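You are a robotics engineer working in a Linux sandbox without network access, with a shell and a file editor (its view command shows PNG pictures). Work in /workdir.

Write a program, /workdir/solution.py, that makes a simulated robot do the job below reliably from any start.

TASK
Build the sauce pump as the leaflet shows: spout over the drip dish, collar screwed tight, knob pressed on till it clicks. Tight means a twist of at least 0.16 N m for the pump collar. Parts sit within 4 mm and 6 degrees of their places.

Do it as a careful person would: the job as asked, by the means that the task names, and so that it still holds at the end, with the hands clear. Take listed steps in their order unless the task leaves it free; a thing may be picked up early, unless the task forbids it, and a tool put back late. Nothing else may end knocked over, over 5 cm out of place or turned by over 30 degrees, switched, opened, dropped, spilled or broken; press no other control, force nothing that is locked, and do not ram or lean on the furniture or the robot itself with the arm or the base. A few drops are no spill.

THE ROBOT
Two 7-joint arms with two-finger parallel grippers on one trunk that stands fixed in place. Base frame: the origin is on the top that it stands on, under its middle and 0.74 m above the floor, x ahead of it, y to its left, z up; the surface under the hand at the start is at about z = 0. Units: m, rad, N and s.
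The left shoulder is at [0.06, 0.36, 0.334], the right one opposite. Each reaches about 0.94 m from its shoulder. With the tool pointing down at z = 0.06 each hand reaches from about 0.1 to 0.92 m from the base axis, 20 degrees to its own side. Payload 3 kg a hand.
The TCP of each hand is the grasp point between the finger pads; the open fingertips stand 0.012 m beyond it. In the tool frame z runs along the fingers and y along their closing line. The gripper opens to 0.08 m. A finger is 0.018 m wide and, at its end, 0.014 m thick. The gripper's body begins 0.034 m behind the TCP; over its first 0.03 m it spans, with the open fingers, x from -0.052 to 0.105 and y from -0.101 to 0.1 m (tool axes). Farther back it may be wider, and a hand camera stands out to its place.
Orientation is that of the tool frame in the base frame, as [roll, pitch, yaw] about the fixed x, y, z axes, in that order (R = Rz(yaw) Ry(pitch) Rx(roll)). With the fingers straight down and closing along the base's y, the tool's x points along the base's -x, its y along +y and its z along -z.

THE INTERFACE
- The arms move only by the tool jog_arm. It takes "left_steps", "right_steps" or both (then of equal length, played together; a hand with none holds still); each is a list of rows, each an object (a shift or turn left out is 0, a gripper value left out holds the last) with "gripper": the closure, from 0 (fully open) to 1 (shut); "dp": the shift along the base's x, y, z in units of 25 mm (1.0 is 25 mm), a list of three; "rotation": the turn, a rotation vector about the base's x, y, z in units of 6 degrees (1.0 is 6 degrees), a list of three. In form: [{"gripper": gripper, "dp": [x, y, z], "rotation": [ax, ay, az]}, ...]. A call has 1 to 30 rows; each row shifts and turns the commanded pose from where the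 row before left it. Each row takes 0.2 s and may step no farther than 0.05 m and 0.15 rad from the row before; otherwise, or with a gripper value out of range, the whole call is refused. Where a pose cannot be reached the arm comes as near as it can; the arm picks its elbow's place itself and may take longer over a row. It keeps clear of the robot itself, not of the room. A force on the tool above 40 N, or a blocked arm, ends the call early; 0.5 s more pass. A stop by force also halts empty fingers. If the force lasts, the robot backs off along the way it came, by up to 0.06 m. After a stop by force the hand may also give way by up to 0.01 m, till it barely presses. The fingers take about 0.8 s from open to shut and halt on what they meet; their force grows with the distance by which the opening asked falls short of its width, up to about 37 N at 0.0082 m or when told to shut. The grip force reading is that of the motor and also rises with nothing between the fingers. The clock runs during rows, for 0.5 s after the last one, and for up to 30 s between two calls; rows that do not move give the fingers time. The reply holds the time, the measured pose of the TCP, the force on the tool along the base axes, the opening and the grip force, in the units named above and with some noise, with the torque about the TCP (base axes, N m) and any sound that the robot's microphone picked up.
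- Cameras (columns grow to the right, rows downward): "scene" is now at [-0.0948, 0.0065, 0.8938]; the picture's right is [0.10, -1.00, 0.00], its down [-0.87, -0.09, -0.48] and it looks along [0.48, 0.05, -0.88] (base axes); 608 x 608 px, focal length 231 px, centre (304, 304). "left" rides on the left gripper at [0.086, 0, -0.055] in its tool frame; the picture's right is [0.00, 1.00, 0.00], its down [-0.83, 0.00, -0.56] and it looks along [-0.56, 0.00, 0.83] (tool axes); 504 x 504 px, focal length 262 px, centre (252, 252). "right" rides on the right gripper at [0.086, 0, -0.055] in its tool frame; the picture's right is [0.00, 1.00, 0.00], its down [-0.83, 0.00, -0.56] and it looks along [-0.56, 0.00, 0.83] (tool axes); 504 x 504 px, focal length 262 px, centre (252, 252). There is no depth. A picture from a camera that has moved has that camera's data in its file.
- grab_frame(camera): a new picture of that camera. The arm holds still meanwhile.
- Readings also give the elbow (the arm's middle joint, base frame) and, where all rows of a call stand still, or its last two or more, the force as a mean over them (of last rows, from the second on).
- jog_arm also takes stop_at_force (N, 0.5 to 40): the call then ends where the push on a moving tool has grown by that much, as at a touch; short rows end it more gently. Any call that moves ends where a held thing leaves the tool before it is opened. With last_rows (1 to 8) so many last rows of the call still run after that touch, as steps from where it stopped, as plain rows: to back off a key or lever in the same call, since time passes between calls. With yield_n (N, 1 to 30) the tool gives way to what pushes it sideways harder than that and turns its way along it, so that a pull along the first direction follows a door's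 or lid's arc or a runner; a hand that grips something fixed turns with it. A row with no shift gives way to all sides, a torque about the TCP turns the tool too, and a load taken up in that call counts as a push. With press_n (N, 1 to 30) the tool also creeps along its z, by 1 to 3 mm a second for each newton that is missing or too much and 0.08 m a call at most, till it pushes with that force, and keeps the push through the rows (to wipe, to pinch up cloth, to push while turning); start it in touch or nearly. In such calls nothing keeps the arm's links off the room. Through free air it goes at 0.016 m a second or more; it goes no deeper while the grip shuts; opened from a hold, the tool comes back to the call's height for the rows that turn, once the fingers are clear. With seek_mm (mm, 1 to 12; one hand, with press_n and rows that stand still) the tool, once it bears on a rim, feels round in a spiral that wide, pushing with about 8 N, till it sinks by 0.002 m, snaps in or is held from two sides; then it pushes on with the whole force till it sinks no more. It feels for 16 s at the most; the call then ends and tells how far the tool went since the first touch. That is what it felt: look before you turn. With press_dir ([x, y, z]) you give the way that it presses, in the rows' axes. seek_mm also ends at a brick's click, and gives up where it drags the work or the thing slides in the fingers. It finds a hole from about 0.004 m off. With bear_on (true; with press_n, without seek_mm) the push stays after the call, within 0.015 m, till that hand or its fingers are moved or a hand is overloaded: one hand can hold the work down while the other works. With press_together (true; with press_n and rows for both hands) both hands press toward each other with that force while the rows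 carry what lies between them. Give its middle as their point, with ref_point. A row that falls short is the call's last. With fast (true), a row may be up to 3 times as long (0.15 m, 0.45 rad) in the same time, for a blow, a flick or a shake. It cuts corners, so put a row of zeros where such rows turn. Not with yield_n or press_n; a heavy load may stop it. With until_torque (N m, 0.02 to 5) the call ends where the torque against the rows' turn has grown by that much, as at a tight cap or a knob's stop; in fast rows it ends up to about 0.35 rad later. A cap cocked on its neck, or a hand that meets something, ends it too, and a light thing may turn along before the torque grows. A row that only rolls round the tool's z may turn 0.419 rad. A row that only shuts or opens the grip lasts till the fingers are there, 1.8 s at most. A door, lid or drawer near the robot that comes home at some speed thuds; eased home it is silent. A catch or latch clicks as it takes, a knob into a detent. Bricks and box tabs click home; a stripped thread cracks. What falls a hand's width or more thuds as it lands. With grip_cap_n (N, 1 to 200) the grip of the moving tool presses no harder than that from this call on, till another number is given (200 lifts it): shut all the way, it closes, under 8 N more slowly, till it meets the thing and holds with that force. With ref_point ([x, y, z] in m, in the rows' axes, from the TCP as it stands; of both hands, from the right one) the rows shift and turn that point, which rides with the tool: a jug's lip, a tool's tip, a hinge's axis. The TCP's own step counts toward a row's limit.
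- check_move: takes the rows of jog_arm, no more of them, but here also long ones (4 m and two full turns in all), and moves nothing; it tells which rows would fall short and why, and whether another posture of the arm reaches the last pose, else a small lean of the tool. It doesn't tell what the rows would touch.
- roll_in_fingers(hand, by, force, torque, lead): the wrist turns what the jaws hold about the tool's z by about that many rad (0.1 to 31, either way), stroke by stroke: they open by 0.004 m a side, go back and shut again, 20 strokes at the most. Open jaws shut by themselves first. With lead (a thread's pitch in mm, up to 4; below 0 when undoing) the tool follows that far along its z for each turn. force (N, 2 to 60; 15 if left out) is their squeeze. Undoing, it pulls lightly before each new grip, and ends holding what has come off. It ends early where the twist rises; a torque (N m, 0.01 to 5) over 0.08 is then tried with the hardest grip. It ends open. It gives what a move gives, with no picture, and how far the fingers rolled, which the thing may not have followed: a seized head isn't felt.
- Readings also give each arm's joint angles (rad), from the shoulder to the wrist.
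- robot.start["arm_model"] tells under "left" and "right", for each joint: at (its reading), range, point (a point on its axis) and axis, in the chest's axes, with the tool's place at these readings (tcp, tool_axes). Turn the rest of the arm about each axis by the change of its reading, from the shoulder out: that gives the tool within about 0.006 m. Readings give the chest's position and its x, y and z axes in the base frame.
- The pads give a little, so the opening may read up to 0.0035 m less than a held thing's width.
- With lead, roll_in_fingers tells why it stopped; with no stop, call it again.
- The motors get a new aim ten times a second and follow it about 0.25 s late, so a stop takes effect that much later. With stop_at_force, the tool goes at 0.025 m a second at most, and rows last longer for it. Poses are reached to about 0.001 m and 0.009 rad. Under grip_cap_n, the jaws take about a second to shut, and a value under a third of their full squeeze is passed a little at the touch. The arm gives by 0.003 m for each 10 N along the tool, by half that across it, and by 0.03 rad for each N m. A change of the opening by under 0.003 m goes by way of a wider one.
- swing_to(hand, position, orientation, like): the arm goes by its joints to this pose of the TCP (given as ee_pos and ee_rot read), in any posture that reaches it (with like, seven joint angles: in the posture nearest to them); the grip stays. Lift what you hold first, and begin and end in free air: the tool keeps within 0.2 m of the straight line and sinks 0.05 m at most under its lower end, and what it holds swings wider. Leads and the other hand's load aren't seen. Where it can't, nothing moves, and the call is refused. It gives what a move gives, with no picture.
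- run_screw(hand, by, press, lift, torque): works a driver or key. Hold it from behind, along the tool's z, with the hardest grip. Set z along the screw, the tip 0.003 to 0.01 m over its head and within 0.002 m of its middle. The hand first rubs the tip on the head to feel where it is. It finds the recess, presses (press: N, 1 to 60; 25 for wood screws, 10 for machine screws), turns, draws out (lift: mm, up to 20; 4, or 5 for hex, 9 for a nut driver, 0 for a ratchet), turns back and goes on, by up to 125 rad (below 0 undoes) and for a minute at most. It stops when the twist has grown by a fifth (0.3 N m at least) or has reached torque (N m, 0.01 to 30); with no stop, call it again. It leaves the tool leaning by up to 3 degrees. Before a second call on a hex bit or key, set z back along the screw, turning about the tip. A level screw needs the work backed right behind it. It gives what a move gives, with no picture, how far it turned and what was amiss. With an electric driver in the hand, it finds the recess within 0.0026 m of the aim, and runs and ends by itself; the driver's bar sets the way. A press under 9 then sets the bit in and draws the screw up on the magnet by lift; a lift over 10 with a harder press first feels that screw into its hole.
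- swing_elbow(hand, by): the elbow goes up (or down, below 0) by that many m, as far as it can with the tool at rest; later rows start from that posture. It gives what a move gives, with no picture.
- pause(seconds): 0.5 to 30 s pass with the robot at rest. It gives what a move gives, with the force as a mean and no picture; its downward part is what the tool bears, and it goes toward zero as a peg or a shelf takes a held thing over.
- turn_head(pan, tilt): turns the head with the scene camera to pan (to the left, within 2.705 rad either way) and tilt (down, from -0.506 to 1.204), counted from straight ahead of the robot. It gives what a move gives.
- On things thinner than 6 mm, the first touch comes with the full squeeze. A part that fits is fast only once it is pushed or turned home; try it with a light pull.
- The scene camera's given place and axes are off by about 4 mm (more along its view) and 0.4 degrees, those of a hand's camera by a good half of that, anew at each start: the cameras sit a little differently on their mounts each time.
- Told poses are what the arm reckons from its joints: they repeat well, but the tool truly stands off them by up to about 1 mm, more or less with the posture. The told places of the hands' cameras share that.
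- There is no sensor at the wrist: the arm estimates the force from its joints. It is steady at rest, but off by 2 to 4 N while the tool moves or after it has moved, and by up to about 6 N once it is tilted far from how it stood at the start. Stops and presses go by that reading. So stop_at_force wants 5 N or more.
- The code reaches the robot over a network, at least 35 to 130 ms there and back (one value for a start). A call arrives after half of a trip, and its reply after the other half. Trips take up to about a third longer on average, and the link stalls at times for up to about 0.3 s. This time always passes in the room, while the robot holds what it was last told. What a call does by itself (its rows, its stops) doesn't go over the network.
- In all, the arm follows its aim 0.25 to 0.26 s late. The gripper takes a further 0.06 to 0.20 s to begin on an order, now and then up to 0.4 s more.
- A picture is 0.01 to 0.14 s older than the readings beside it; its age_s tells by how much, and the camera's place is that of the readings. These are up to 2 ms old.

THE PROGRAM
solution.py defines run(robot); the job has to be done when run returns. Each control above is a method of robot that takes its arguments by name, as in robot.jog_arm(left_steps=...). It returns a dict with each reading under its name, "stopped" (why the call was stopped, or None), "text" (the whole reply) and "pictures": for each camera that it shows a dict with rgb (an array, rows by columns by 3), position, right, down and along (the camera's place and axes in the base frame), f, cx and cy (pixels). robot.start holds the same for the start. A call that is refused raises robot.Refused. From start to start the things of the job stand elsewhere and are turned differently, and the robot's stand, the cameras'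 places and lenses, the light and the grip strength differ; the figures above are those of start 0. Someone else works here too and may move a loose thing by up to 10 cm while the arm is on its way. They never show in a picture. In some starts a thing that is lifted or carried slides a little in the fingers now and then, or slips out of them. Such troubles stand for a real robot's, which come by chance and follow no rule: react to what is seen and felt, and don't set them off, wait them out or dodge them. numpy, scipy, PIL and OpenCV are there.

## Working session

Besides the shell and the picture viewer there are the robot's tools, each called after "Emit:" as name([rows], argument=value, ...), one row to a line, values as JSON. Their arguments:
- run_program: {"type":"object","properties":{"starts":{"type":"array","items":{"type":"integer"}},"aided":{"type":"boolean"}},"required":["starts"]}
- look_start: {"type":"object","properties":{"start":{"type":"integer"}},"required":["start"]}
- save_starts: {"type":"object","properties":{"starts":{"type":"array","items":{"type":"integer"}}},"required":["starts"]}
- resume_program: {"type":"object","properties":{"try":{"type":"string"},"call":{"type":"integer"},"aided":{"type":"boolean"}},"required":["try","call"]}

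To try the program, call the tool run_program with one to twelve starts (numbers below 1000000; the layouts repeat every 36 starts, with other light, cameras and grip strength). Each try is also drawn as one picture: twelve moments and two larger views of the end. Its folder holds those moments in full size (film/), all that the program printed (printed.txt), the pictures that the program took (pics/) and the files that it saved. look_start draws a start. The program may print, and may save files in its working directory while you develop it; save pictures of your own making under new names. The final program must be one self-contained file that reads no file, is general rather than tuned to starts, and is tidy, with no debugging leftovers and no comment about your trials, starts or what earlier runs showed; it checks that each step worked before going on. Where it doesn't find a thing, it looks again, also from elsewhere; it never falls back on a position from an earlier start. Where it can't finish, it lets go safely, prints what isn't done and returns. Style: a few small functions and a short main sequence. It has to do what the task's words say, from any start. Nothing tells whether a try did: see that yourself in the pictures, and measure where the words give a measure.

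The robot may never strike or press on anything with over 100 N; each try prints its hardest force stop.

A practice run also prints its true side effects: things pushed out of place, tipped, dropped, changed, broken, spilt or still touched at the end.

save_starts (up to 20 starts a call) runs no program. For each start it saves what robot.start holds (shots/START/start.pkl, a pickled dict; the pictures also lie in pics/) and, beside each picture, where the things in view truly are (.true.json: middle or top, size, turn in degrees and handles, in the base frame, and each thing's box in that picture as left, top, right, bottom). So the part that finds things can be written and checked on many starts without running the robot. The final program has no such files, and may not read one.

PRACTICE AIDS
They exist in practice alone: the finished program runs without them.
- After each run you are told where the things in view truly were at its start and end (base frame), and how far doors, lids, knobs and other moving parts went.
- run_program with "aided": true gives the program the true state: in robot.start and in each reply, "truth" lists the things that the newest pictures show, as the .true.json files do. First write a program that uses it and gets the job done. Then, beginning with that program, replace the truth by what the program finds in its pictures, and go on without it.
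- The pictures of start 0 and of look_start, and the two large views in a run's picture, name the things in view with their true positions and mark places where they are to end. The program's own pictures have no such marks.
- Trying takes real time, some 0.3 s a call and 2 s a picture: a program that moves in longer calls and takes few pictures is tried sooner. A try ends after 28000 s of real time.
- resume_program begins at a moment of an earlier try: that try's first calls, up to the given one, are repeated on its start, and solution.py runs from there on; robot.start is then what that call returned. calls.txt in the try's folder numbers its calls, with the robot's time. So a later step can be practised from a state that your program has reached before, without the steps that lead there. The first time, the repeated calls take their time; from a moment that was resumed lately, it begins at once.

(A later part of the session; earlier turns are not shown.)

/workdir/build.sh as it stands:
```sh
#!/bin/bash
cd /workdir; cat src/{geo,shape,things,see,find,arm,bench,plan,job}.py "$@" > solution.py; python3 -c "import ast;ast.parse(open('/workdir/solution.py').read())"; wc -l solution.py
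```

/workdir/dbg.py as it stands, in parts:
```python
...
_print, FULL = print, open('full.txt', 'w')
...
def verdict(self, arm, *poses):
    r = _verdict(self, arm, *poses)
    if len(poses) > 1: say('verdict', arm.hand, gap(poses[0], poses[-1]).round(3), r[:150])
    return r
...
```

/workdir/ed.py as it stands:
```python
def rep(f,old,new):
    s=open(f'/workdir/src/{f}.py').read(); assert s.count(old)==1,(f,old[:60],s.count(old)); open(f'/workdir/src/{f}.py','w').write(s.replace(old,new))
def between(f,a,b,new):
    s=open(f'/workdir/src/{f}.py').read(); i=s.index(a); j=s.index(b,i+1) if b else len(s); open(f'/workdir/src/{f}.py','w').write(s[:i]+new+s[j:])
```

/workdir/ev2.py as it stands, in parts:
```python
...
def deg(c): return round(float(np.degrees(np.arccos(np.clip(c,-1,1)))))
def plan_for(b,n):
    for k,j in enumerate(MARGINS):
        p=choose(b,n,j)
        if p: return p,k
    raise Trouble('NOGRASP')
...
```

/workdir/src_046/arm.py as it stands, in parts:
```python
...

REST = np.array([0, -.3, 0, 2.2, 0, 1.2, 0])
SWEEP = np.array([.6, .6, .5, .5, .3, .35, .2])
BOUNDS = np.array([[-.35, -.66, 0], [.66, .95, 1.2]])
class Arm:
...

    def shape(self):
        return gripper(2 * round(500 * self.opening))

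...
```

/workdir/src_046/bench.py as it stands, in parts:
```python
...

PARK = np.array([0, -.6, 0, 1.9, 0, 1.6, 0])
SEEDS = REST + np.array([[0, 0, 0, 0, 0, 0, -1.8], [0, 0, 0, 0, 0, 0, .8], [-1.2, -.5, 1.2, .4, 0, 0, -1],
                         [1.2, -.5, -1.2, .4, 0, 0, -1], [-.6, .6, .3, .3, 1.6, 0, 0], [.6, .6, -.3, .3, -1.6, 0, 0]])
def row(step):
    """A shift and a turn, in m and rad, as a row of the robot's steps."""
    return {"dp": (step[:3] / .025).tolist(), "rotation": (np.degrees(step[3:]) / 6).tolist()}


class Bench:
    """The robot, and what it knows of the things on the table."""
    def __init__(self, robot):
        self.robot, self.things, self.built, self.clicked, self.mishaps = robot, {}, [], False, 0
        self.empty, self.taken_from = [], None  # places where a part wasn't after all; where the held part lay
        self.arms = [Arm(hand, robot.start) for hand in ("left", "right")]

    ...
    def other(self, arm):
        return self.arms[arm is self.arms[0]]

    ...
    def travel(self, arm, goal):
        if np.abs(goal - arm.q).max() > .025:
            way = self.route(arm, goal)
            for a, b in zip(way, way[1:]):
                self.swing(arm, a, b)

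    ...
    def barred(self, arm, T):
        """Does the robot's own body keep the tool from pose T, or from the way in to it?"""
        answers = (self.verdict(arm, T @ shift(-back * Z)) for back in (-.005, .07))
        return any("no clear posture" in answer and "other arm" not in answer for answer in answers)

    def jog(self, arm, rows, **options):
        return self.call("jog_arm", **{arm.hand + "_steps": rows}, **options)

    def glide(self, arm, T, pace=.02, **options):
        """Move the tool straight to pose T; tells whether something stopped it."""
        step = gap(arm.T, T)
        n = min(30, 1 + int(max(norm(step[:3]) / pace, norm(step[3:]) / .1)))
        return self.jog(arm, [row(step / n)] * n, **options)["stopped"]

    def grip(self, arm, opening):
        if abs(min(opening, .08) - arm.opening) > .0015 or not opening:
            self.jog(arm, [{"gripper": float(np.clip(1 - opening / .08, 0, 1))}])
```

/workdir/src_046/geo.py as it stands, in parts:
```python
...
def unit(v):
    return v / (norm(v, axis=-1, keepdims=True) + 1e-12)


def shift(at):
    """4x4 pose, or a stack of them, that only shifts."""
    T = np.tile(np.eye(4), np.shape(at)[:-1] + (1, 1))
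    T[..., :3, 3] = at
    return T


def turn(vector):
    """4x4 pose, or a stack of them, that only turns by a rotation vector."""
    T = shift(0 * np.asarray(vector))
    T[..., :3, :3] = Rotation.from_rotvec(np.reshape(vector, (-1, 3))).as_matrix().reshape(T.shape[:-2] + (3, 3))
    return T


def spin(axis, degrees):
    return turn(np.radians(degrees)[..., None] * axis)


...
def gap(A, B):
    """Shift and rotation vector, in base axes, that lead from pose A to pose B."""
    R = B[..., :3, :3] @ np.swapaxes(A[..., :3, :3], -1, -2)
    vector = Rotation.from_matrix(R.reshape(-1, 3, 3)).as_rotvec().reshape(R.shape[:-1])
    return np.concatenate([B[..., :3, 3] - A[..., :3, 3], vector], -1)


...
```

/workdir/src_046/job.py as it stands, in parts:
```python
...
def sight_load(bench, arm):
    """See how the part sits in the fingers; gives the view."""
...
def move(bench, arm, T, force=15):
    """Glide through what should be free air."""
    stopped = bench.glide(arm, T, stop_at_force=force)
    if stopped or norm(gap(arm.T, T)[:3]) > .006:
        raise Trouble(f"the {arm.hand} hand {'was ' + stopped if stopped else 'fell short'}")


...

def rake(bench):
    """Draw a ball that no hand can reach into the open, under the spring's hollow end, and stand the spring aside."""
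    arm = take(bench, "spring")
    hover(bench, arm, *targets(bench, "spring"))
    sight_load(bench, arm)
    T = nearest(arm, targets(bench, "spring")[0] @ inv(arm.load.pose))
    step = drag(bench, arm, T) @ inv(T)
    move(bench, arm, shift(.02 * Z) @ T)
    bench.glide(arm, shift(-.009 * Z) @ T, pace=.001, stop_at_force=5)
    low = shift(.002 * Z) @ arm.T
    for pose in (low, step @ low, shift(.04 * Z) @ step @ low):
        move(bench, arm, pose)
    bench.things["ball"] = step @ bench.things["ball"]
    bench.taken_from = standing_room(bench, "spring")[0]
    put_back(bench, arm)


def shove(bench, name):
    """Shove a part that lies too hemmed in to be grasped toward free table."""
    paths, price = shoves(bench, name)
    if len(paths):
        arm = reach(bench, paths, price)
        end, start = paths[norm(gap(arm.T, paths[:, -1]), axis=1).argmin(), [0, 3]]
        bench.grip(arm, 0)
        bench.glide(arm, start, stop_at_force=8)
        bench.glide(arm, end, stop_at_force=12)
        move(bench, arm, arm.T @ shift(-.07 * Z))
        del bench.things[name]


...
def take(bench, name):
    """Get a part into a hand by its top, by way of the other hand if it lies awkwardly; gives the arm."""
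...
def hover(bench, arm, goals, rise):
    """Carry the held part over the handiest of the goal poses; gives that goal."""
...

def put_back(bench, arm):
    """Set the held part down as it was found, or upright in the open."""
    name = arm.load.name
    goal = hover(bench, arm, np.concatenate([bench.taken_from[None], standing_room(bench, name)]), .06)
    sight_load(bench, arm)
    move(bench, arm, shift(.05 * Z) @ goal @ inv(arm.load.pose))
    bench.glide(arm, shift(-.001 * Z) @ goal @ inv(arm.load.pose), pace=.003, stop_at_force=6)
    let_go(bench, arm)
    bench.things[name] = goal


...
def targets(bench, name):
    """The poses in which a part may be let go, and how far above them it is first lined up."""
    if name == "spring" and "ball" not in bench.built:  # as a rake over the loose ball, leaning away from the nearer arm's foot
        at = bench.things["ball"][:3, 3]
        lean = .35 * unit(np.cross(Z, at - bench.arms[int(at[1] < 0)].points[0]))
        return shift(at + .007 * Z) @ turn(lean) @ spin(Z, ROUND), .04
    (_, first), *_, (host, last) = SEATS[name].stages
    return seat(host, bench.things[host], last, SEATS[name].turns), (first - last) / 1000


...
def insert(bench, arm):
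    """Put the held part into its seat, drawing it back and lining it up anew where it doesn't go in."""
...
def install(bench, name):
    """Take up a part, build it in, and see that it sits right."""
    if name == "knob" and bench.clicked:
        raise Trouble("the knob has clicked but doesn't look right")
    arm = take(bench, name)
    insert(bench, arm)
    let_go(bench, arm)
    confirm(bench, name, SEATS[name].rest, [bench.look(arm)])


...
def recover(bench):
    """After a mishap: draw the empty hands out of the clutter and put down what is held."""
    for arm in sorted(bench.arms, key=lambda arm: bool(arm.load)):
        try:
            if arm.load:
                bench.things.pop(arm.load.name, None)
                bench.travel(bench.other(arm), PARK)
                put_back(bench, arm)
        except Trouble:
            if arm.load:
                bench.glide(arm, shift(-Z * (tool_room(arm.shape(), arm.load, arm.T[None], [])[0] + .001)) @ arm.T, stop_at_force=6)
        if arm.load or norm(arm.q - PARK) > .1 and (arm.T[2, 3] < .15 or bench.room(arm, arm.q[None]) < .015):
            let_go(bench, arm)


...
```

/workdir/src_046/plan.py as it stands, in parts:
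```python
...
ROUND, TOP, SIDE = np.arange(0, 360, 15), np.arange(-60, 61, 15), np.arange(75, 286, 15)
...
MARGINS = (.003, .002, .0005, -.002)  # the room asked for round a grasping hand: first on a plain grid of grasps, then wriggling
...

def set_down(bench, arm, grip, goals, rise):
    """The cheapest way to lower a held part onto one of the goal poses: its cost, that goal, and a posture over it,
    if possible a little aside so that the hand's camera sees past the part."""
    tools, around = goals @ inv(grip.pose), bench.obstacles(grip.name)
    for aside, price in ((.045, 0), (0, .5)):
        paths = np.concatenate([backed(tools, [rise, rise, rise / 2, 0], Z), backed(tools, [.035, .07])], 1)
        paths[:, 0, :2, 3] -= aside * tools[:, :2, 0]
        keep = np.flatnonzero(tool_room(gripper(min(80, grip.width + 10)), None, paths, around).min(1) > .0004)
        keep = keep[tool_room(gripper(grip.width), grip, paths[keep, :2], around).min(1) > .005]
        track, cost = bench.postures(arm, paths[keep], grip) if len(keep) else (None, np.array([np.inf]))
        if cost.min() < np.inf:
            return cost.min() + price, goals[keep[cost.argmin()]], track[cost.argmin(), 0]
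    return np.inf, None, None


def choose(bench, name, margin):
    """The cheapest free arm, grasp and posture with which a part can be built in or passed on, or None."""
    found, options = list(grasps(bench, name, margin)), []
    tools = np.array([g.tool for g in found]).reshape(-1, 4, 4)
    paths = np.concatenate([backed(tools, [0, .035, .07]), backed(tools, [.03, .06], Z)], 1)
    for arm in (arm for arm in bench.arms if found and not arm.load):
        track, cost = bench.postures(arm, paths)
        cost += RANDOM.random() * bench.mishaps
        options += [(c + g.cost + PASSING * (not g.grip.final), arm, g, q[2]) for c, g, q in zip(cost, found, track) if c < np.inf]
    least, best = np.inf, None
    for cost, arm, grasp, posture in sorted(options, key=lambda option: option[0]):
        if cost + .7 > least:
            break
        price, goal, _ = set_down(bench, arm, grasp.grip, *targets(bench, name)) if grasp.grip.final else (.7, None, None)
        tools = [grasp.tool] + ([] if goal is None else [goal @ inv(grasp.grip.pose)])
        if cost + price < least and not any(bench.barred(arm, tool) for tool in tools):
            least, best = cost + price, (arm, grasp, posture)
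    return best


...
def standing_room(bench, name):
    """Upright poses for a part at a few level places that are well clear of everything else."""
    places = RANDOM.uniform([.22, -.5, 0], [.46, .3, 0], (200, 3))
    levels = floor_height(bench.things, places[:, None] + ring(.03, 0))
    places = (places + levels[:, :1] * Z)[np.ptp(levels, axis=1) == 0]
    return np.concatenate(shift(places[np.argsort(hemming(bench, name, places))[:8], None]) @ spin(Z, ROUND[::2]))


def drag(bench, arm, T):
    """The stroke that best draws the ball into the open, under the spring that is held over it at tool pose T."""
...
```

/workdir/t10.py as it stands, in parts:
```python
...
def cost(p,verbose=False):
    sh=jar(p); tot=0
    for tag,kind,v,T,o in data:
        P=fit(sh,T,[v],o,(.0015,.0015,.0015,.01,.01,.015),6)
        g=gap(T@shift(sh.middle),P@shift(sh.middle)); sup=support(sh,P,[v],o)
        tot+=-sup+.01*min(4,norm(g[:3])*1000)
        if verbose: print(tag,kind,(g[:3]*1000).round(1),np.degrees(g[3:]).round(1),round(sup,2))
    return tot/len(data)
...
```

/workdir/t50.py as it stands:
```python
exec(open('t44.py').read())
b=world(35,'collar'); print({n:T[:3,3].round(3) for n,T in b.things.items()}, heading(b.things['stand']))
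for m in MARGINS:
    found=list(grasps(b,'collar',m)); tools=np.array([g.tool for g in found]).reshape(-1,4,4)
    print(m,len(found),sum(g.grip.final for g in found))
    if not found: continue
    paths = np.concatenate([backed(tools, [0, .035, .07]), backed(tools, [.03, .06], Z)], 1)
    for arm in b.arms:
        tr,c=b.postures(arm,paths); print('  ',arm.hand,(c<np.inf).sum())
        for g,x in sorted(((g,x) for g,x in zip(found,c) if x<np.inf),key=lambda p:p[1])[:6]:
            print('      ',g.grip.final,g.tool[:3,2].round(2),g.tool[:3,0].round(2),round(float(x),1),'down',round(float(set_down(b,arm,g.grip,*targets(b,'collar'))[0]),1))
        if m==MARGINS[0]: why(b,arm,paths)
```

```bash
cd /workdir && grep -n -E " 29[5-9]\.[0-9] s" runs/045_start143/calls.txt; cat exp.py | head -30; grep -rhoE "[^|]*other arm[^|]{0,200}" runs/04*/full.txt runs/04*/printed.txt runs/03*/printed.txt 2>/dev/null | sort | uniq -c | sort -rn | head -5
```

```text
237:237 296.4 s swing_to
238:238 296.5 s grab_frame
239:239 298.7 s jog_arm
240:240 299.5 s jog_arm


def run(robot):
    b = Bench(robot); raise_hands(b); b.things['unseen'] = np.eye(4); park(b); out = []
    for hand, T, q in pickle.load(open('/workdir/probe.pkl', 'rb')):
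        arm = b.arms[hand]
        out.append(robot.check_move(**{arm.hand + '_steps': [row(gap(arm.T, T))]})['text'])
    pickle.dump(out, open('probe_out.pkl', 'wb'))
      1 [  4  510.9] other90 0.7 left hand would fall short: row 1 (row 1: the arm would meet the other arm; short by 0.252 m and 0.576 rad; no clear posture reaches the last pose from here; it does with the tool turned by [0.0, -0.262, 0.0] rad about the base axes) 
      1 [  4  510.9] other270 0.6 left hand would fall short: row 1 (row 1: the arm would meet the other arm; short by 0.225 m and 0.524 rad; no clear posture reaches the last pose from here; it does with the tool turned by [0.0, 0.262, 0.0] rad about the base axes) 
      1 [  4  510.9] other180 0.8 left hand would fall short: row 1 (row 1: the arm would meet the other arm; short by 0.202 m and 0.925 rad; no clear posture reaches the last pose from here; it does with the tool turned by [-0.192, -0.192, 0.0] rad about the base axes) 
      1 [  4  510.9] other0 0.6 left hand would fall short: row 1 (row 1: the arm would meet the other arm; short by 0.238 m and 0.087 rad; no clear posture reaches the last pose from here; it does with the tool turned by [0.0, 0.262, 0.0] rad about the base axes) 
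      1 [  4  510.9] other g5 1.1 left hand would fall short: row 1 (row 1: the arm would meet the other arm; short by 0.643 m and 0.908 rad; another posture of the arm reaches the last pose) 
```

```bash
cd /workdir && cat > exp2.py <<'E'


def run(robot):
    b = Bench(robot); a = b.arms[0]
    _print(a.T[:3, 3], a.q, b.arms[1].q)
    for d in (.016, .03, .05, .075):
        _print(d, b.verdict(a, a.T @ shift(d * Z)))
    r = b.jog(a, [row(gap(a.T, a.T @ shift(.075 * Z)) / 4)] * 4, stop_at_force=10); _print(r['text'][:900], r['stopped'])
    T = a.T @ shift(.02 * Z)
    b.glide(a, a.T @ shift(-.1 * Z)); b.things['unseen'] = np.eye(4)
    try: b.travel(a, PARK)
    except Trouble as e: _print(e)
    for d in (0, .03, .06):
        _print(d, b.verdict(a, T @ shift(d * Z)))
E
./build.sh dbg.py exp2.py
```

```text
1690 solution.py
```

Emit:
resume_program(try="045_start143", call=238, aided=true)

```text
start 143: the program ran to its end; ended at 309 s after 13 calls; force stops 0; side effects: none; picture: runs/047_start143/film.png
truly, at the start (base frame, m): pump stand middle [0.243, -0.008, 0.05], turned 86.0 degrees; sauce jar middle [0.272, 0.277, 0.066], turned 38.0 degrees; pump body middle [0.201, 0.119, 0.035], turned 94.0 degrees; pump spring middle [0.233, -0.354, 0.046], turned 113.0 degrees; pump plunger middle [0.207, -0.12, 0.052], turned 122.0 degrees; pump collar middle [0.081, -0.223, 0.009], turned 27.0 degrees; pump knob middle [0.321, -0.432, 0.015], turned -171.0 degrees; pump leaflet middle [0.533, -0.131, 0.133], turned -90.0 degrees; press base middle [0.382, -0.59, 0.051], turned -90.0 degrees
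truly, at the end (base frame, m): pump stand middle [0.243, -0.008, 0.05], turned 86.0 degrees; sauce jar middle [0.215, -0.006, 0.073], turned 86.0 degrees; pump body middle [0.236, -0.008, 0.097], turned 86.0 degrees; valve ball middle [0.16, -0.388, 0.008], turned 85.0 degrees; pump spring middle [0.223, -0.39, 0.018], turned 175.0 degrees; pump plunger middle [0.207, -0.12, 0.052], turned 122.0 degrees; pump collar middle [0.081, -0.223, 0.009], turned 27.0 degrees; pump knob middle [0.321, -0.432, 0.015], turned -171.0 degrees
ll short: row 1 (row 1: the arm would meet the robot's body; short by 0.005 m and 0.0 rad; no clear posture reaches the last pose from here; it does with the tool turned by [-0.244, 0.052, 0.07] rad about the base axes)
0.03 left hand would fall short: row 1 (row 1: the arm would meet the robot's body; short by 0.019 m and 0.0 rad; no clear posture reaches the last pose from here; it does with the tool turned by [-0.489, 0.122, 0.14] rad about the base axes)
0.05 left hand would fall short: row 1 (row 1: the arm would meet the robot's body; short by 0.039 m and 0.0 rad; no clear posture reaches the last pose from here; it does with the tool turned by [-0.262, 0.436, 0.07] rad about the base axes)
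0.075 left hand would fall short: row 1 (row 1: the arm would meet the robot's body; short by 0.064 m and 0.0 rad; no clear posture reaches the last pose from here; it does with the tool turned by [-0.262, 0.436, 0.07] rad about the base axes)
t: 298.0
left_ee_pos: [0.2447, -0.3666, 0.088]
left_ee_rot: [2.887, -0.057, -1.791]
left_ft_force: [0.4, -1.5, 1.0]
left_ft_torque: [-0.05, 0.14, 0.05]
left_grip_width: 0.044
left_grasp_force: 0.0
left_joint angles: [0.824, 1.154, 0.742, 1.134, -0.469, 1.131, -3.491]
left_elbow: [0.2321, 0.0919, 0.4061]
left hand out of reach, approached as far as the arm can: row 1 (row 1: the arm would meet the robot's body; short by 0.007 m and 0.0 rad)
right_ee_pos: [0.4325, -0.3603, 0.6436]
right_ee_rot: [-3.138, 0.244, -3.14]
right_ft_force: [0.5, -0.4, -0.2]
right_ft_torque: [0.1, 0.16, 0.06]
right_grip_width: 0.0797
right_grasp_force: 0.0
right_joint angles: [0.005, -0.602, -0.002, 1.902, -0.003, 1.597, 0.0]
right_elbow: [-0.0511, -0.3609, 0.641]
left joints allow a turn about the tool's z of: [0.175, -5.934]
chest position: [-0.0001, -0.0001, 0.3341]
chest axes: [[1.0, 0.0, 0.0], [0.0, 1.0, 0.0] None
0 left hand would fall short: row 1 (row 1: the arm would meet the other arm; short by 0.084 m and 0.122 rad; no clear posture reaches the last pose from here; it does with the tool turned by [-0.14, 0.227, 0.035] rad about the base axes)
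0.03 left hand would fall short: row 1 (row 1: the arm would meet the other arm; short by 0.103 m and 0.157 rad; no clear posture reaches the last pose from here; it does with the tool turned by [-0.262, 0.436, 0.07] rad about the base axes)
0.06 left hand would fall short: row 1 (row 1: the arm would meet the other arm; short by 0.112 m and 0.157 rad; no clear posture reaches the last pose from here)
```

```bash
cd /workdir && cat ed.py && python3 - <<'E'
exec(open('ed.py').read())
rep('bench.py','''        answers = (self.verdict(arm, T @ shift(-back * Z)) for back in (-.005, .07))
        return any("no clear posture" in answer and "other arm" not in answer for answer in answers)
''','''        answers = (self.verdict(arm, T @ shift(-back * Z)) for back in (-.002, .07))
        return any("no clear posture" in answer and (self.other(arm).parked() or "other arm" not in answer) for answer in answers)
''')
rep('bench.py','''PARK = np.array([0, -.6, 0, 1.9, 0, 1.6, 0])
''','')
rep('arm.py','''REST = np.array([0, -.3, 0, 2.2, 0, 1.2, 0])
''','''REST, PARK = np.array([0, -.3, 0, 2.2, 0, 1.2, 0]), np.array([0, -.6, 0, 1.9, 0, 1.6, 0])
''')
rep('arm.py','''    def shape(self):
''','''    def parked(self):
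        return norm(self.q - PARK) < .1

    def shape(self):
''')
rep('job.py','norm(arm.q - PARK) > .1 and (arm.T','not arm.parked() and (arm.T')
rep('bench.py','''        self.empty, self.taken_from = [], None  # places where a part wasn't after all; where the held part lay
''','''        self.empty = []  # places where a part wasn't after all
        self.taken_from, self.errand = None, None  # where the part in hand lay, and the poses and rise that it is taken for
''')
rep('plan.py','''def set_down(bench, arm, grip, goals, rise):''','''def set_down(bench, arm, grip, goals, rise, limit=np.inf):''')
rep('plan.py','''        if cost.min() < np.inf:
            return cost.min() + price, goals[keep[cost.argmin()]], track[cost.argmin(), 0]
''','''        for k in np.argsort(cost)[:min(6, (cost + price < limit).sum())]:
            if not bench.barred(arm, tools[keep[k]]):
                return cost[k] + price, goals[keep[k]], track[k, 0]
''')
rep('plan.py','''        price, goal, _ = set_down(bench, arm, grasp.grip, *targets(bench, name)) if grasp.grip.final else (.7, None, None)
        tools = [grasp.tool] + ([] if goal is None else [goal @ inv(grasp.grip.pose)])
        if cost + price < least and not any(bench.barred(arm, tool) for tool in tools):
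''','''        price = set_down(bench, arm, grasp.grip, *bench.errand, least - cost)[0] if grasp.grip.final else .7
        if cost + price < least and not bench.barred(arm, grasp.tool):
''')
between('job.py','def rake(bench):','def shove(bench, name):','''def rake(bench):
    """Draw a ball that no hand can reach into the open, under the spring's hollow end; a spring that can't be taken up
    for that where it stands is only moved into the open."""
    at = bench.things["ball"][:3, 3]
    lean = .35 * unit(np.cross(Z, at - bench.arms[int(at[1] < 0)].points[0]))
    cups = shift(at + .007 * Z) @ turn(lean) @ spin(Z, ROUND)
    bench.errand = cups, .04
    if choose(bench, "spring", MARGINS[0]):
        arm = take(bench, "spring")
        goal = hover(bench, arm, *bench.errand)
        sight_load(bench, arm)
        T = goal @ inv(arm.load.pose)
        step = drag(bench, arm, T) @ inv(T)
        move(bench, arm, shift(.02 * Z) @ T)
        bench.glide(arm, shift(-.009 * Z) @ T, pace=.001, stop_at_force=5)
        low = shift(.002 * Z) @ arm.T
        for pose in (low, step @ low, shift(.04 * Z) @ step @ low):
            move(bench, arm, pose)
        bench.things["ball"] = step @ bench.things["ball"]
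    else:
        bench.errand = standing_room(bench, "spring"), .06
        arm = take(bench, "spring")
    put_down(bench, arm, standing_room(bench, "spring"))


''')
rep('job.py','''def put_back(bench, arm):
    """Set the held part down as it was found, or upright in the open."""
    name = arm.load.name
    goal = hover(bench, arm, np.concatenate([bench.taken_from[None], standing_room(bench, name)]), .06)
''','''def put_down(bench, arm, goals):
    """Set the held part down on the table, in one of the goal poses."""
    name, goal = arm.load.name, hover(bench, arm, goals, .06)
''')
rep('job.py','''                put_back(bench, arm)
''','''                put_down(bench, arm, np.concatenate([bench.taken_from[None], standing_room(bench, arm.load.name)]))
''')
between('job.py','''    if name == "spring" and "ball" not in bench.built:''','''    (_, first), *_, (host, last)''','')
rep('job.py','''    arm = take(bench, name)
    insert(bench, arm)
''','''    bench.errand = targets(bench, name)
    arm = take(bench, name)
    insert(bench, arm)
''')
E
sed -n '/^def rake/,/^def shove/p;/^def targets/,/^def nearest/p;/^def put_down/,/^# ---/p' src/job.py; sed -n 58,108p src/job.py; grep -n "targets(b" ev2.py t4*.py t50.py
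```

```text
def rep(f,old,new):
    s=open(f'/workdir/src/{f}.py').read(); assert s.count(old)==1,(f,old[:60],s.count(old)); open(f'/workdir/src/{f}.py','w').write(s.replace(old,new))
def between(f,a,b,new):
    s=open(f'/workdir/src/{f}.py').read(); i=s.index(a); j=s.index(b,i+1) if b else len(s); open(f'/workdir/src/{f}.py','w').write(s[:i]+new+s[j:])
def rake(bench):
    """Draw a ball that no hand can reach into the open, under the spring's hollow end, and stand the spring aside."""
    arm = take(bench, "spring")
    hover(bench, arm, *targets(bench, "spring"))
    sight_load(bench, arm)
    T = nearest(arm, targets(bench, "spring")[0] @ inv(arm.load.pose))
    step = drag(bench, arm, T) @ inv(T)
    move(bench, arm, shift(.02 * Z) @ T)
    bench.glide(arm, shift(-.009 * Z) @ T, pace=.001, stop_at_force=5)
    low = shift(.002 * Z) @ arm.T
    for pose in (low, step @ low, shift(.04 * Z) @ step @ low):
        move(bench, arm, pose)
    bench.things["ball"] = step @ bench.things["ball"]
    bench.taken_from = standing_room(bench, "spring")[0]
    put_back(bench, arm)


def shove(bench, name):
def targets(bench, name):
    """The poses in which a part may be let go, and how far above them it is first lined up."""
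    if name == "spring" and "ball" not in bench.built:  # as a rake over the loose ball, leaning away from the nearer arm's foot
        at = bench.things["ball"][:3, 3]
        lean = .35 * unit(np.cross(Z, at - bench.arms[int(at[1] < 0)].points[0]))
        return shift(at + .007 * Z) @ turn(lean) @ spin(Z, ROUND), .04
    (_, first), *_, (host, last) = SEATS[name].stages
    return seat(host, bench.things[host], last, SEATS[name].turns), (first - last) / 1000


def nearest(arm, tools):

def reach(bench, paths, price=0):
    """Bring the handier arm to the end of the easiest of these paths of tool poses, the other one parked; gives the arm."""
    price = price + np.where(tool_room(gripper(80), None, paths[:, -1], bench.obstacles()) > .008, 0, np.inf)
    plans = [(arm, *bench.postures(arm, paths)) for arm in bench.arms]
    plans = [(arm, track[:, -1], cost + price + .5 * norm((track[:, -1] - arm.q) * SWEEP, axis=1)) for arm, track, cost in plans]
    arm, postures, cost = min(plans, key=lambda plan: plan[2].min())
    if cost.min() == np.inf:
        raise Trouble("no hand gets near enough")
    bench.travel(bench.other(arm), PARK)
    bench.travel(arm, postures[cost.argmin()])
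    return arm


def peer(bench, point, tilt, past=()):
    """A close view of a point, that many degrees off the upright, and if possible from another side than the past views."""
    eyes = shift(point) @ spin(Z, ROUND) @ spin(Y, -tilt) @ shift((.13 + tilt / 1000) * Z)
    price = sum(2 * np.maximum(unit(eyes[:, :2, 3] - point[:2]) @ unit(view.T[:2, 3] - point[:2]), 0) for view in past)
    return bench.look(reach(bench, (eyes @ spin(Y, 25) @ DOWN @ shift(-LENS[:3, 3]))[:, None], price))


def sight(bench, name, arm):
    """Fit a loose part afresh from close by; one that isn't there any more is forgotten."""
    old, views = bench.things.pop(name), [bench.look(arm)]
    far = .003 if bench.other(arm).load else .01
    T = refit(name, old, views, bench.things, (.003, .003, .001, .03, .03, .08), (far, far, .001, .03, .03, 25 * far))
    least = .04 if name == "spring" else 1.1 * LOOKS[name][2]
    clear = support(SHAPES[name], T, views, placed(bench.things)) > .6 and name != "ball"
    if not (clear or bench.other(arm).load or rating(name, T, views, bench.things) > least):
        bench.empty.append((name, old[:3, 3]))
        raise Trouble(f"the {name} isn't where it was")
    bench.things[name] = rested(name, T, bench.things) if name == "ball" else T


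def sight_built(bench, name, views):
    """The pose of the stand, or of a part built onto it, as these close views show it."""
    shape, others, T = SHAPES[name], placed(bench.things, name), bench.things[name]
    if name == "plunger":
        T = seat("body", sight_built(bench, "body", views), SEATS[name].rest)
    T = fit(shape, T, views, others, SNUG, 5, hub=0 * X)
    good, size = matched(shape, T, views, others)
    if good < .25 * size - 20:
        raise Trouble(f"the {name} isn't seen in its place")
    return T


def sight_load(bench, arm):
    """See how the part sits in the fingers; gives the view."""
    view, (name, pose, width, _) = bench.look(arm), arm.load
    T = refit(name, arm.T @ pose, [view], bench.things, (.001, .0007, .001, .01, .02, .03),
              (.005, .0007, .008, .015, .15, .04), arm.T, inv(pose)[:3, 3])
ev2.py:29:            c,goal,q2=set_down(b,a,a.load,*targets(b,n)); b.travel(a,q2); T=goal@inv(g.grip.pose); tele(a,T); a.load=None; a.opening+=.01; tele(a,T@shift(-.07*Z))
t49.py:9:c,goal,q=set_down(b,a,g.grip,*targets(b,'spring')); T=goal@inv(g.grip.pose); print(c,T.round(3),q.round(2),gripper(26).room(T[None],TRUNK,np.eye(4)))
t50.py:11:            print('      ',g.grip.final,g.tool[:3,2].round(2),g.tool[:3,0].round(2),round(float(x),1),'down',round(float(set_down(b,arm,g.grip,*targets(b,'collar'))[0]),1))Traceback (most recent call last):
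  File "<stdin>", line 2, in <module>
  File "<string>", line 2, in rep
FileNotFoundError: [Errno 2] No such file or directory: '/workdir/src/bench.py.py'
```

```bash
cd /workdir && python3 - <<'E'
exec(open('ed.py').read())
rep('bench','''        answers = (self.verdict(arm, T @ shift(-back * Z)) for back in (-.005, .07))
        return any("no clear posture" in answer and "other arm" not in answer for answer in answers)
''','''        answers = (self.verdict(arm, T @ shift(-back * Z)) for back in (-.002, .07))
        return any("no clear posture" in answer and (self.other(arm).parked() or "other arm" not in answer) for answer in answers)
''')
rep('bench','''PARK = np.array([0, -.6, 0, 1.9, 0, 1.6, 0])
''','')
rep('arm','''REST = np.array([0, -.3, 0, 2.2, 0, 1.2, 0])
''','''REST, PARK = np.array([0, -.3, 0, 2.2, 0, 1.2, 0]), np.array([0, -.6, 0, 1.9, 0, 1.6, 0])
''')
rep('arm','''    def shape(self):
''','''    def parked(self):
        return norm(self.q - PARK) < .1

    def shape(self):
''')
rep('job','norm(arm.q - PARK) > .1 and (arm.T','not arm.parked() and (arm.T')
rep('bench','''        self.empty, self.taken_from = [], None  # places where a part wasn't after all; where the held part lay
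''','''        self.empty = []  # places where a part wasn't after all
        self.taken_from, self.errand = None, None  # where the part in hand lay; the goal poses and the rise that it is taken for
''')
rep('plan','''def set_down(bench, arm, grip, goals, rise):''','''def set_down(bench, arm, grip, goals, rise, limit=np.inf):''')
rep('plan','''        if cost.min() < np.inf:
            return cost.min() + price, goals[keep[cost.argmin()]], track[cost.argmin(), 0]
''','''        for k in np.argsort(cost)[:min(6, (cost + price < limit).sum())]:
            if not bench.barred(arm, tools[keep[k]]):
                return cost[k] + price, goals[keep[k]], track[k, 0]
''')
rep('plan','''        price, goal, _ = set_down(bench, arm, grasp.grip, *targets(bench, name)) if grasp.grip.final else (.7, None, None)
        tools = [grasp.tool] + ([] if goal is None else [goal @ inv(grasp.grip.pose)])
        if cost + price < least and not any(bench.barred(arm, tool) for tool in tools):
''','''        price = set_down(bench, arm, grasp.grip, *bench.errand, least - cost)[0] if grasp.grip.final else .7
        if cost + price < least and not bench.barred(arm, grasp.tool):
''')
between('job','def rake(bench):','def shove(bench, name):','''def rake(bench):
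    """Draw a ball that no hand can reach into the open, under the spring's hollow end; a spring that can't be taken up
    for that where it stands is only moved into the open."""
    at = bench.things["ball"][:3, 3]
    lean = .35 * unit(np.cross(Z, at - bench.arms[int(at[1] < 0)].points[0]))
    bench.errand = shift(at + .007 * Z) @ turn(lean) @ spin(Z, ROUND), .04
    if choose(bench, "spring", MARGINS[0]):
        arm = take(bench, "spring")
        goal = hover(bench, arm, *bench.errand)
        sight_load(bench, arm)
        T = goal @ inv(arm.load.pose)
        step = drag(bench, arm, T) @ inv(T)
        move(bench, arm, shift(.02 * Z) @ T)
        bench.glide(arm, shift(-.009 * Z) @ T, pace=.001, stop_at_force=5)
        low = shift(.002 * Z) @ arm.T
        for pose in (low, step @ low, shift(.04 * Z) @ step @ low):
            move(bench, arm, pose)
        bench.things["ball"] = step @ bench.things["ball"]
    else:
        bench.errand = standing_room(bench, "spring"), .06
        arm = take(bench, "spring")
    put_down(bench, arm, standing_room(bench, "spring"))


''')
rep('job','''def put_back(bench, arm):
    """Set the held part down as it was found, or upright in the open."""
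    name = arm.load.name
    goal = hover(bench, arm, np.concatenate([bench.taken_from[None], standing_room(bench, name)]), .06)
''','''def put_down(bench, arm, goals):
    """Set the held part down on the table, in one of the goal poses."""
    name, goal = arm.load.name, hover(bench, arm, goals, .06)
''')
rep('job','''                put_back(bench, arm)
''','''                put_down(bench, arm, np.concatenate([bench.taken_from[None], standing_room(bench, arm.load.name)]))
''')
between('job','''    if name == "spring" and "ball" not in bench.built:''','''    (_, first), *_, (host, last)''','')
rep('job','''    arm = take(bench, name)
    insert(bench, arm)
''','''    bench.errand = targets(bench, name)
    arm = take(bench, name)
    insert(bench, arm)
''')
E
sed -i 's/^def plan_for(b,n):/def plan_for(b,n):\n    b.errand=targets(b,n)/' ev2.py; ./build.sh dbg.py; cat dev2.py | head -20; (python3 ev2.py 3 17 > o1.txt 2>&1 &  python3 ev2.py 32 35 > o2.txt 2>&1; wait); cat o1.txt o2.txt
```

```text
1682 solution.py
import pickle,json,glob,time,sys,os
for f in os.environ.get('SRC','geo shape things see find arm bench plan job').split(): exec(compile(open(f'/workdir/src/{f}.py').read(),f+'.py','exec'))
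np.set_printoptions(precision=4,suppress=True,linewidth=160)
class Fake:
    class Refused(Exception): pass
    def __init__(s,i): s.start=pickle.load(open(f'/workdir/shots/{i}/start.pkl','rb'))
class Cam:
    def __init__(s,hand): s.hand=hand; s.mount=np.eye(4); s.opening=.08
NAMES={'pump stand':'stand','sauce jar':'jar','pump body':'body','valve ball':'ball','pump spring':'spring','pump plunger':'plunger','pump collar':'collar','pump knob':'knob','pump leaflet':'leaflet','pump parts board':'parts board','pump jar board':'jar board','press base':'press'}
def surveyed(i): return pickle.load(open(glob.glob(f'/workdir/runs/00[6-9]_start{i}/survey.pkl')[0],'rb'))
def truth(i):
    t={NAMES[x['name']]:x for x in json.load(open(f'/workdir/shots/{i}/pics/000_scene.true.json'))['things']}
    for c,p,r in surveyed(i):
        for x in (r or {}).get('truth',[]): t.setdefault(NAMES.get(x['name'],x['name']),x)
    return t
def sviews(i,cams=None):
    cams=cams or {h:Cam(h) for h in('left','right')}
    return [View(p,cams[c]) for c,p,r in surveyed(i)[1:9]],cams
def draw(v,items,s=3,box=None,col=(255,0,255)):
    im=cv2.resize(v.rgb[...,::-1].astype(np.uint8),None,fx=s,fy=s,interpolation=cv2.INTER_CUBIC)
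3 9s ja:r1 c2.6>0+0.8 s3 | bo:l26 c1.6 PASS z84 th105 lean0 r0 c0.5>0+0.6 s8 | ba:l0 c0.8>0+0.6 s4 | sp:r13 c0.7>15+0.4 s4 | pl:l0 c0.5>0+0.6 s4 | co:l0 c0.6>0+0.6 s6 | kn:r14 c0.6>15+0.3 s4
17 13s ja:r0 c0.6>0+0.5 s3 | bo:r28 c1.5 PASS z84 th105 lean0 l15 c0.8>15+0.7 s10 | ba:l15 c1.0>15+0.6 s3 | sp:l14 c0.7>15+0.6 s2 | pl:l15 c0.6>15+0.6 s4 | co:l16 c0.7>-15+0.9 s2 | kn:l30 c0.9>-30+0.7 s4
MB 242
32 14s ja:l21 c1.0>15+0.9 s4 | bo:r0 c0.5>0+0.6 s4 | ba:r0 c0.8>0+0.6 s4 | sp:l27 c2.7>-60+0.6 s7 | pl:l24 c0.9 PASS z40 th120 lean0 r0 c0.5>0+0.6 s7 | co:l15 c0.7>-15+0.8 s4 | kn:l2 c0.6>0+0.9 s2
35 12s ja:r15 c0.7>-15+0.9 s2 | bo:r3 c1.6 PASS z60 th90 lean0 l15 c0.6>-15+1.0 s8 | ba: TROUBLE NOGRASP | sp:l30 c0.9>-30+0.6 s5 | pl:l15 c0.6>15+0.5 s4 | co:l30 c1.5>-30+0.5 s7 | kn:l15 c0.7>-15+0.7 s3
MB 305
```

Emit:
run_program(starts=[143,215,1108,1112], aided=true)

```text
start 143: the program ran to its end; ended at 1316 s after 867 calls; force stops 0; side effects: none; picture: runs/048_start143/film.png
truly, at the start (base frame, m): pump stand middle [0.243, -0.008, 0.05], turned 86.0 degrees; sauce jar middle [0.272, 0.277, 0.066], turned 38.0 degrees; pump body middle [0.201, 0.119, 0.035], turned 94.0 degrees; pump spring middle [0.233, -0.354, 0.046], turned 113.0 degrees; pump plunger middle [0.207, -0.12, 0.052], turned 122.0 degrees; pump collar middle [0.081, -0.223, 0.009], turned 27.0 degrees; pump knob middle [0.321, -0.432, 0.015], turned -171.0 degrees; pump leaflet middle [0.533, -0.131, 0.133], turned -90.0 degrees; press base middle [0.382, -0.59, 0.051], turned -90.0 degrees
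truly, at the end (base frame, m): pump stand middle [0.243, -0.008, 0.05], turned 86.0 degrees; sauce jar middle [0.213, -0.006, 0.073], turned 85.0 degrees; pump body middle [0.234, -0.007, 0.097], turned 86.0 degrees; pump plunger middle [0.213, -0.005, 0.162], turned 127.0 degrees; pump collar middle [0.213, -0.006, 0.163], turned -53.0 degrees; pump knob middle [0.213, -0.005, 0.217], turned 101.0 degrees
[ 81  172.1] Mishap: no hand can take hold of the ball.
[ 95  229.6] Mishap: no hand can take hold of the ball.
[136  349.9] Mishap: the ball can't be drawn into the open.
[180  444.4] Mishap: the spring isn't where it was.
[218  538.6] Mishap: the fingers missed the spring.
[274  669.3] Mishap: the spring can't be set down as it is held.
[335  826.0] Mishap: no hand can take hold of the ball.
[554 1315.8] END cpu 353 MB 757

start 215: the program ran to its end; ended at 1551 s after 1132 calls; force stops 0; side effects: none; picture: runs/048_start215/film.png
truly, at the start (base frame, m): pump stand middle [0.243, -0.008, 0.05], turned 86.0 degrees; sauce jar middle [0.272, 0.277, 0.066], turned 38.0 degrees; pump body middle [0.201, 0.119, 0.035], turned 94.0 degrees; pump spring middle [0.233, -0.354, 0.046], turned 113.0 degrees; pump plunger middle [0.207, -0.12, 0.052], turned 122.0 degrees; pump collar middle [0.081, -0.223, 0.009], turned 27.0 degrees; pump knob middle [0.321, -0.432, 0.015], turned -171.0 degrees; pump leaflet middle [0.533, -0.131, 0.133], turned -90.0 degrees; pump parts board middle [0.282, -0.27, 0.014], turned -90.0 degrees; press base middle [0.382, -0.59, 0.051], turned -90.0 degrees; pump jar board middle [0.282, 0.19, 0.024], turned -90.0 degrees
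truly, at the end (base frame, m): pump stand middle [0.243, -0.008, 0.05], turned 86.0 degrees; sauce jar middle [0.214, -0.006, 0.073], turned 86.0 degrees; pump body middle [0.235, -0.007, 0.097], turned 87.0 degrees; pump plunger middle [0.214, -0.006, 0.162], turned 111.0 degrees; pump collar middle [0.214, -0.006, 0.163], turned -48.0 degrees; pump knob middle [0.321, -0.432, 0.015], turned -171.0 degrees; pump jar board middle [0.282, 0.19, 0.024], turned -90.0 degrees; pump parts board middle [0.282, -0.27, 0.014], turned -90.0 degrees; pump leaflet middle [0.533, -0.131, 0.133], turned -90.0 degrees
[ 82  169.6] Mishap: no hand can take hold of the ball.
[ 91  208.8] Mishap: the spring can't be set down as it is held.
[142  378.1] Mishap: the spring can't be set down as it is held.
[190  555.3] Mishap: the spring can't be set down as it is held.
[260  727.2] Mishap: no hand can take hold of the ball.
[368  913.0] Mishap: no hand can take hold of the collar.
[374  956.7] Mishap: no hand can take hold of the collar.
[412 1052.8] Mishap: no hand can take hold of the collar.
[450 1158.6] Mishap: no hand can take hold of the collar.
[488 1258.5] Mishap: no hand can take hold of the collar.
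[613 1551.4] Traceback (most recent call last):
  File "solution.py", line 1673, in run
    try: _run(robot)
         ~~~~^^^^^^^
  File "solution.py", line 1591, in run
    while steps and persist(bench, *steps[0]):
                    ~~~~~~~^^^^^^^^^^^^^^^^^^
  File "solution.py", line 1668, in persist
    try: return _persist(bench, step, name)
                ~~~~~~~~^^^^^^^^^^^^^^^^^^^
  File "solution.py", line 1573, in persist
    step(bench, name)
    ~~~~^^^^^^^^^^^^^
  File "solution.py", line 1533, in tighten
    reply = bench.call("roll_in_fingers", hand=arm.hand, by=22, force=30, torque=.3)
  File "solution.py", line 1616, in call
    if ST['t'] > CAP: raise SystemExit('dev time cap')
                      ^^^^^^^^^^^^^^^^^^^^^^^^^^^^^^^^
SystemExit: dev time cap

[613 1551.4] END cpu 526 MB 762

start 1108: the program ran to its end; ended at 845 s after 430 calls; force stops 0; side effects: none; picture: runs/048_start1108/film.png
truly, at the start (base frame, m): pump stand middle [0.26, -0.047, 0.05], turned 96.0 degrees; sauce jar middle [0.326, 0.283, 0.066], turned 141.0 degrees; pump body middle [0.388, 0.134, 0.033], turned -108.0 degrees; pump plunger middle [0.336, -0.242, 0.06], turned 151.0 degrees; pump collar middle [0.468, -0.295, 0.009], turned 86.0 degrees; pump knob middle [0.382, -0.413, 0.015], turned 146.0 degrees; pump leaflet middle [0.607, -0.047, 0.133], turned -91.0 degrees; press base middle [0.432, -0.59, 0.051], turned -90.0 degrees; pump parts board middle [0.332, -0.27, 0.014], turned -90.0 degrees; pump jar board middle [0.332, 0.19, 0.024], turned -90.0 degrees
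truly, at the end (base frame, m): pump stand middle [0.26, -0.047, 0.05], turned 96.0 degrees; sauce jar middle [0.231, -0.051, 0.073], turned 97.0 degrees; pump body middle [0.251, -0.048, 0.097], turned 97.0 degrees; pump plunger middle [0.23, -0.051, 0.162], turned 180.0 degrees; pump collar middle [0.23, -0.051, 0.163], turned 38.0 degrees; pump knob middle [0.23, -0.051, 0.217], turned 40.0 degrees
[ 32   78.1] Mishap: the right hand was stopped in row 3 (right hand): the held thing left the tool; the commanded pose is now the measured one.
[ 93  213.6] Mishap: the right hand was stopped in row 4 (right hand): the held thing left the tool; the commanded pose is now the measured one.
[181  379.0] Mishap: no hand can take hold of the spring.
[187  425.5] Mishap: no hand can take hold of the spring.
[356  845.2] END cpu 215 MB 722

start 1112: the program ran to its end; ended at 902 s after 731 calls; force stops 0; side effects: none; picture: runs/048_start1112/film.png
truly, at the start (base frame, m): pump stand middle [0.257, 0.041, 0.05], turned 86.0 degrees; sauce jar middle [0.413, 0.358, 0.064], turned -75.0 degrees; pump body middle [0.381, 0.204, 0.078], turned 57.0 degrees; valve ball middle [0.464, -0.246, 0.008], turned -5.0 degrees; pump plunger middle [0.277, -0.397, 0.01], turned -142.0 degrees; pump collar middle [0.164, -0.238, 0.009], turned 93.0 degrees; pump knob middle [0.391, -0.319, 0.023], turned -109.0 degrees; pump leaflet middle [0.588, 0.052, 0.133], turned -93.0 degrees; press base middle [0.432, -0.54, 0.051], turned -90.0 degrees; pump jar board middle [0.332, 0.24, 0.024], turned -90.0 degrees; pump parts board middle [0.332, -0.22, 0.014], turned -90.0 degrees
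truly, at the end (base frame, m): pump stand middle [0.257, 0.041, 0.05], turned 86.0 degrees; sauce jar middle [0.228, 0.043, 0.073], turned -94.0 degrees; pump body middle [0.249, 0.042, 0.097], turned 87.0 degrees; pump plunger middle [0.228, 0.043, 0.162], turned 120.0 degrees; pump collar middle [0.228, 0.043, 0.163], turned 4.0 degrees; pump knob middle [0.228, 0.043, 0.217], turned 23.0 degrees
[ 93  189.8] Mishap: no hand can take hold of the spring.
[ 98  260.2] Mishap: no hand can take hold of the spring.
[133  368.4] Mishap: no hand can take hold of the spring.
[262  605.8] Mishap: the fingers missed the collar.
[267  615.1] Mishap: the collar isn't where it was.
[367  902.2] END cpu 207 MB 603
```

```bash
cd /workdir; W=170 ./lg 048 215 82 260 "choose|barred|Mishap|=====|verdict|search spring|#" | grep -v "choose ball" | sed -e 's/sup.*err/err/' | uniq -c | cut -c4-150 | head -90
```

```text
   1 [82 169.6] #19 s_built jar moved [0.3 0.3 0.5] err [0.2 -1.1 0.2] tilt 0.8/0 yaw -4/87.0
   1 [82 169.6] #20 confirm body moved [1.4 -0.3 -0.4] [0. 0. -0.2] err [0.4 -0. 0.1] tilt 0.0/0 yaw -4/87.0
   1 [82 169.6] ===== install ball
   1 [82 169.6] Mishap: no hand can take hold of the ball.
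   2 [82 169.6] barred left [-0.72 -0.12 -0.68]
   1 [82 169.6] barred left [-0.66 -0.23 -0.72]
   2 [82 169.6] barred left [-0.72 -0.12 -0.68]
   1 [82 169.6] barred left [-0.66 -0.23 -0.72]
   2 [82 169.6] barred left [-0.72 -0.12 -0.68]
   1 [82 169.6] barred left [-0.66 -0.23 -0.72]
   2 [82 169.6] barred left [-0.72 -0.12 -0.68]
   1 [82 169.6] barred left [-0.66 -0.23 -0.72]
   1 [82 169.6] barred left [-0.72 -0.12 -0.68]
   1 [82 169.6] barred left [-0.66 -0.23 -0.72]
   1 [82 169.6] barred left [-0.72 -0.12 -0.68]
   1 [82 169.6] barred left [-0.66 -0.23 -0.72]
   1 [82 169.6] barred left [-0.72 -0.12 -0.68]
   1 [82 169.6] barred left [-0.66 -0.23 -0.72]
   1 [82 169.6] barred left [-0.72 -0.12 -0.68]
   1 [82 169.6] barred left [-0.66 -0.23 -0.72]
   1 [82 169.6] barred left [-0.85 -0.22 -0.48]
   1 [82 169.6] barred left [-0.76 -0.37 -0.53]
   1 [82 169.6] barred left [-0.64 -0.5 -0.58]
   1 [82 169.6] barred left [-0.85 -0.22 -0.48]
   1 [82 169.6] barred left [-0.76 -0.37 -0.53]
   1 [82 169.6] barred left [-0.64 -0.5 -0.58]
   1 [82 169.6] barred left [-0.85 -0.22 -0.48]
   1 [82 169.6] barred left [-0.76 -0.37 -0.53]
   1 [82 169.6] barred left [-0.64 -0.5 -0.58]
   1 [82 169.6] barred left [-0.85 -0.22 -0.48]
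   1 [82 169.6] barred left [-0.76 -0.37 -0.53]
   1 [82 169.6] barred left [-0.64 -0.5 -0.58]
   1 [82 169.6] choose spring 0.003 3.1s ('right', 'axis', array([-0.69, 0.02, -0.73]), 'open', 44, 'final', 2.01)
   2 [82 169.6] barred left [-0.72 -0.12 -0.68]
   1 [82 169.6] barred left [-0.66 -0.23 -0.72]
   2 [82 169.6] barred left [-0.72 -0.12 -0.68]
   1 [82 169.6] barred left [-0.66 -0.23 -0.72]
   2 [82 169.6] barred left [-0.72 -0.12 -0.68]
   1 [82 169.6] barred left [-0.66 -0.23 -0.72]
   2 [82 169.6] barred left [-0.72 -0.12 -0.68]
   1 [82 169.6] barred left [-0.66 -0.23 -0.72]
   1 [82 169.6] barred left [-0.85 -0.22 -0.48]
   1 [82 169.6] barred left [-0.76 -0.37 -0.53]
   1 [82 169.6] barred left [-0.64 -0.5 -0.58]
   1 [82 169.6] barred left [-0.85 -0.22 -0.48]
   1 [82 169.6] barred left [-0.76 -0.37 -0.53]
   1 [82 169.6] barred left [-0.64 -0.5 -0.58]
   1 [82 169.6] barred left [-0.85 -0.22 -0.48]
   1 [82 169.6] barred left [-0.76 -0.37 -0.53]
   1 [82 169.6] barred left [-0.64 -0.5 -0.58]
   1 [82 169.6] barred left [-0.85 -0.22 -0.48]
   1 [82 169.6] barred left [-0.76 -0.37 -0.53]
   1 [82 169.6] barred left [-0.64 -0.5 -0.58]
   1 [82 169.6] barred left [-0.72 -0.12 -0.68]
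   1 [82 169.6] barred left [-0.66 -0.23 -0.72]
   1 [82 169.6] barred left [-0.72 -0.12 -0.68]
   1 [82 169.6] barred left [-0.66 -0.23 -0.72]
   1 [82 169.6] barred left [-0.85 -0.22 -0.48]
   1 [82 169.6] barred left [-0.76 -0.37 -0.53]
   1 [82 169.6] barred left [-0.64 -0.5 -0.58]
   1 [82 169.6] barred left [-0.85 -0.22 -0.48]
   1 [82 169.6] barred left [-0.76 -0.37 -0.53]
   1 [82 169.6] barred left [-0.64 -0.5 -0.58]
   1 [82 169.6] choose spring 0.003 3.4s ('right', 'axis', array([-0.68, -0.16, -0.72]), 'open', 44, 'final', 2.28)
   1 [85 198.9] #21 sight spring moved [-1.9 -2.2 0.] [-2.5 2.5 -0.2] err [-2.2 -4.2 0.2] tilt 5.5/0 yaw -13/113.0
   1 [89 205.2] #22 s_load spring moved [5.5 0.6 2.6] [0.4 -6.8 0.6] err [2.7 -0.4 1.3] tilt 7.5/6 yaw -12/116.0
   1 [91 208.8] #23 s_load spring moved [-0.6 -0. 3.] [-0.3 -1.1 0.1] err [1.7 -0.4 5.] tilt 8.6/6 yaw -12/116.0
   1 [91 208.8] barred right [-0.81 -0.43 -0.41]
   1 [91 208.8] barred right [-0.67 -0.57 -0.47]
   1 [91 208.8] barred right [-0.81 -0.43 -0.41]
   1 [91 208.8] barred right [-0.67 -0.57 -0.47]
   1 [91 208.8] Mishap: the spring can't be set down as it is held.
   1 [92 208.8] #24 s_load spring moved [0.6 -0. -1.2] [0.1 0.9 -0.1] err [2.3 -0.4 3.7] tilt 7.8/6 yaw -12/116.0
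   1 [97 216.4] #25 s_load spring moved [0.4 -0.1 1.6] [0.9 0.5 0.] err [-1.6 1.8 4.9] tilt 1.1/4 yaw 120/-112.0
   1 [132 271.0] search spring 8 [0.445 0.180 0.000] | err [1.5 0.4 -0.3] tilt 0.7/0 yaw 135/-112.0
   2 [132 271.0] barred left [-0.72 -0.13 -0.68]
   1 [132 271.0] barred left [-0.66 -0.24 -0.72]
   2 [132 271.0] barred left [-0.72 -0.13 -0.68]
   1 [132 271.0] barred left [-0.66 -0.24 -0.72]
   2 [132 271.0] barred left [-0.72 -0.13 -0.68]
   1 [132 271.0] barred left [-0.66 -0.24 -0.72]
   1 [132 271.0] barred left [-0.72 -0.13 -0.68]
   1 [132 271.0] barred left [-0.66 -0.24 -0.72]
   1 [132 271.0] barred left [-0.72 -0.13 -0.68]
   1 [132 271.0] barred left [-0.66 -0.24 -0.72]
   1 [132 271.0] barred left [-0.72 -0.13 -0.68]
   1 [132 271.0] barred left [-0.66 -0.24 -0.72]
   2 [132 271.0] barred left [-0.72 -0.13 -0.68]
   1 [132 271.0] barred left [-0.66 -0.24 -0.72]
   2 [132 271.0] barred left [-0.72 -0.13 -0.68]
```

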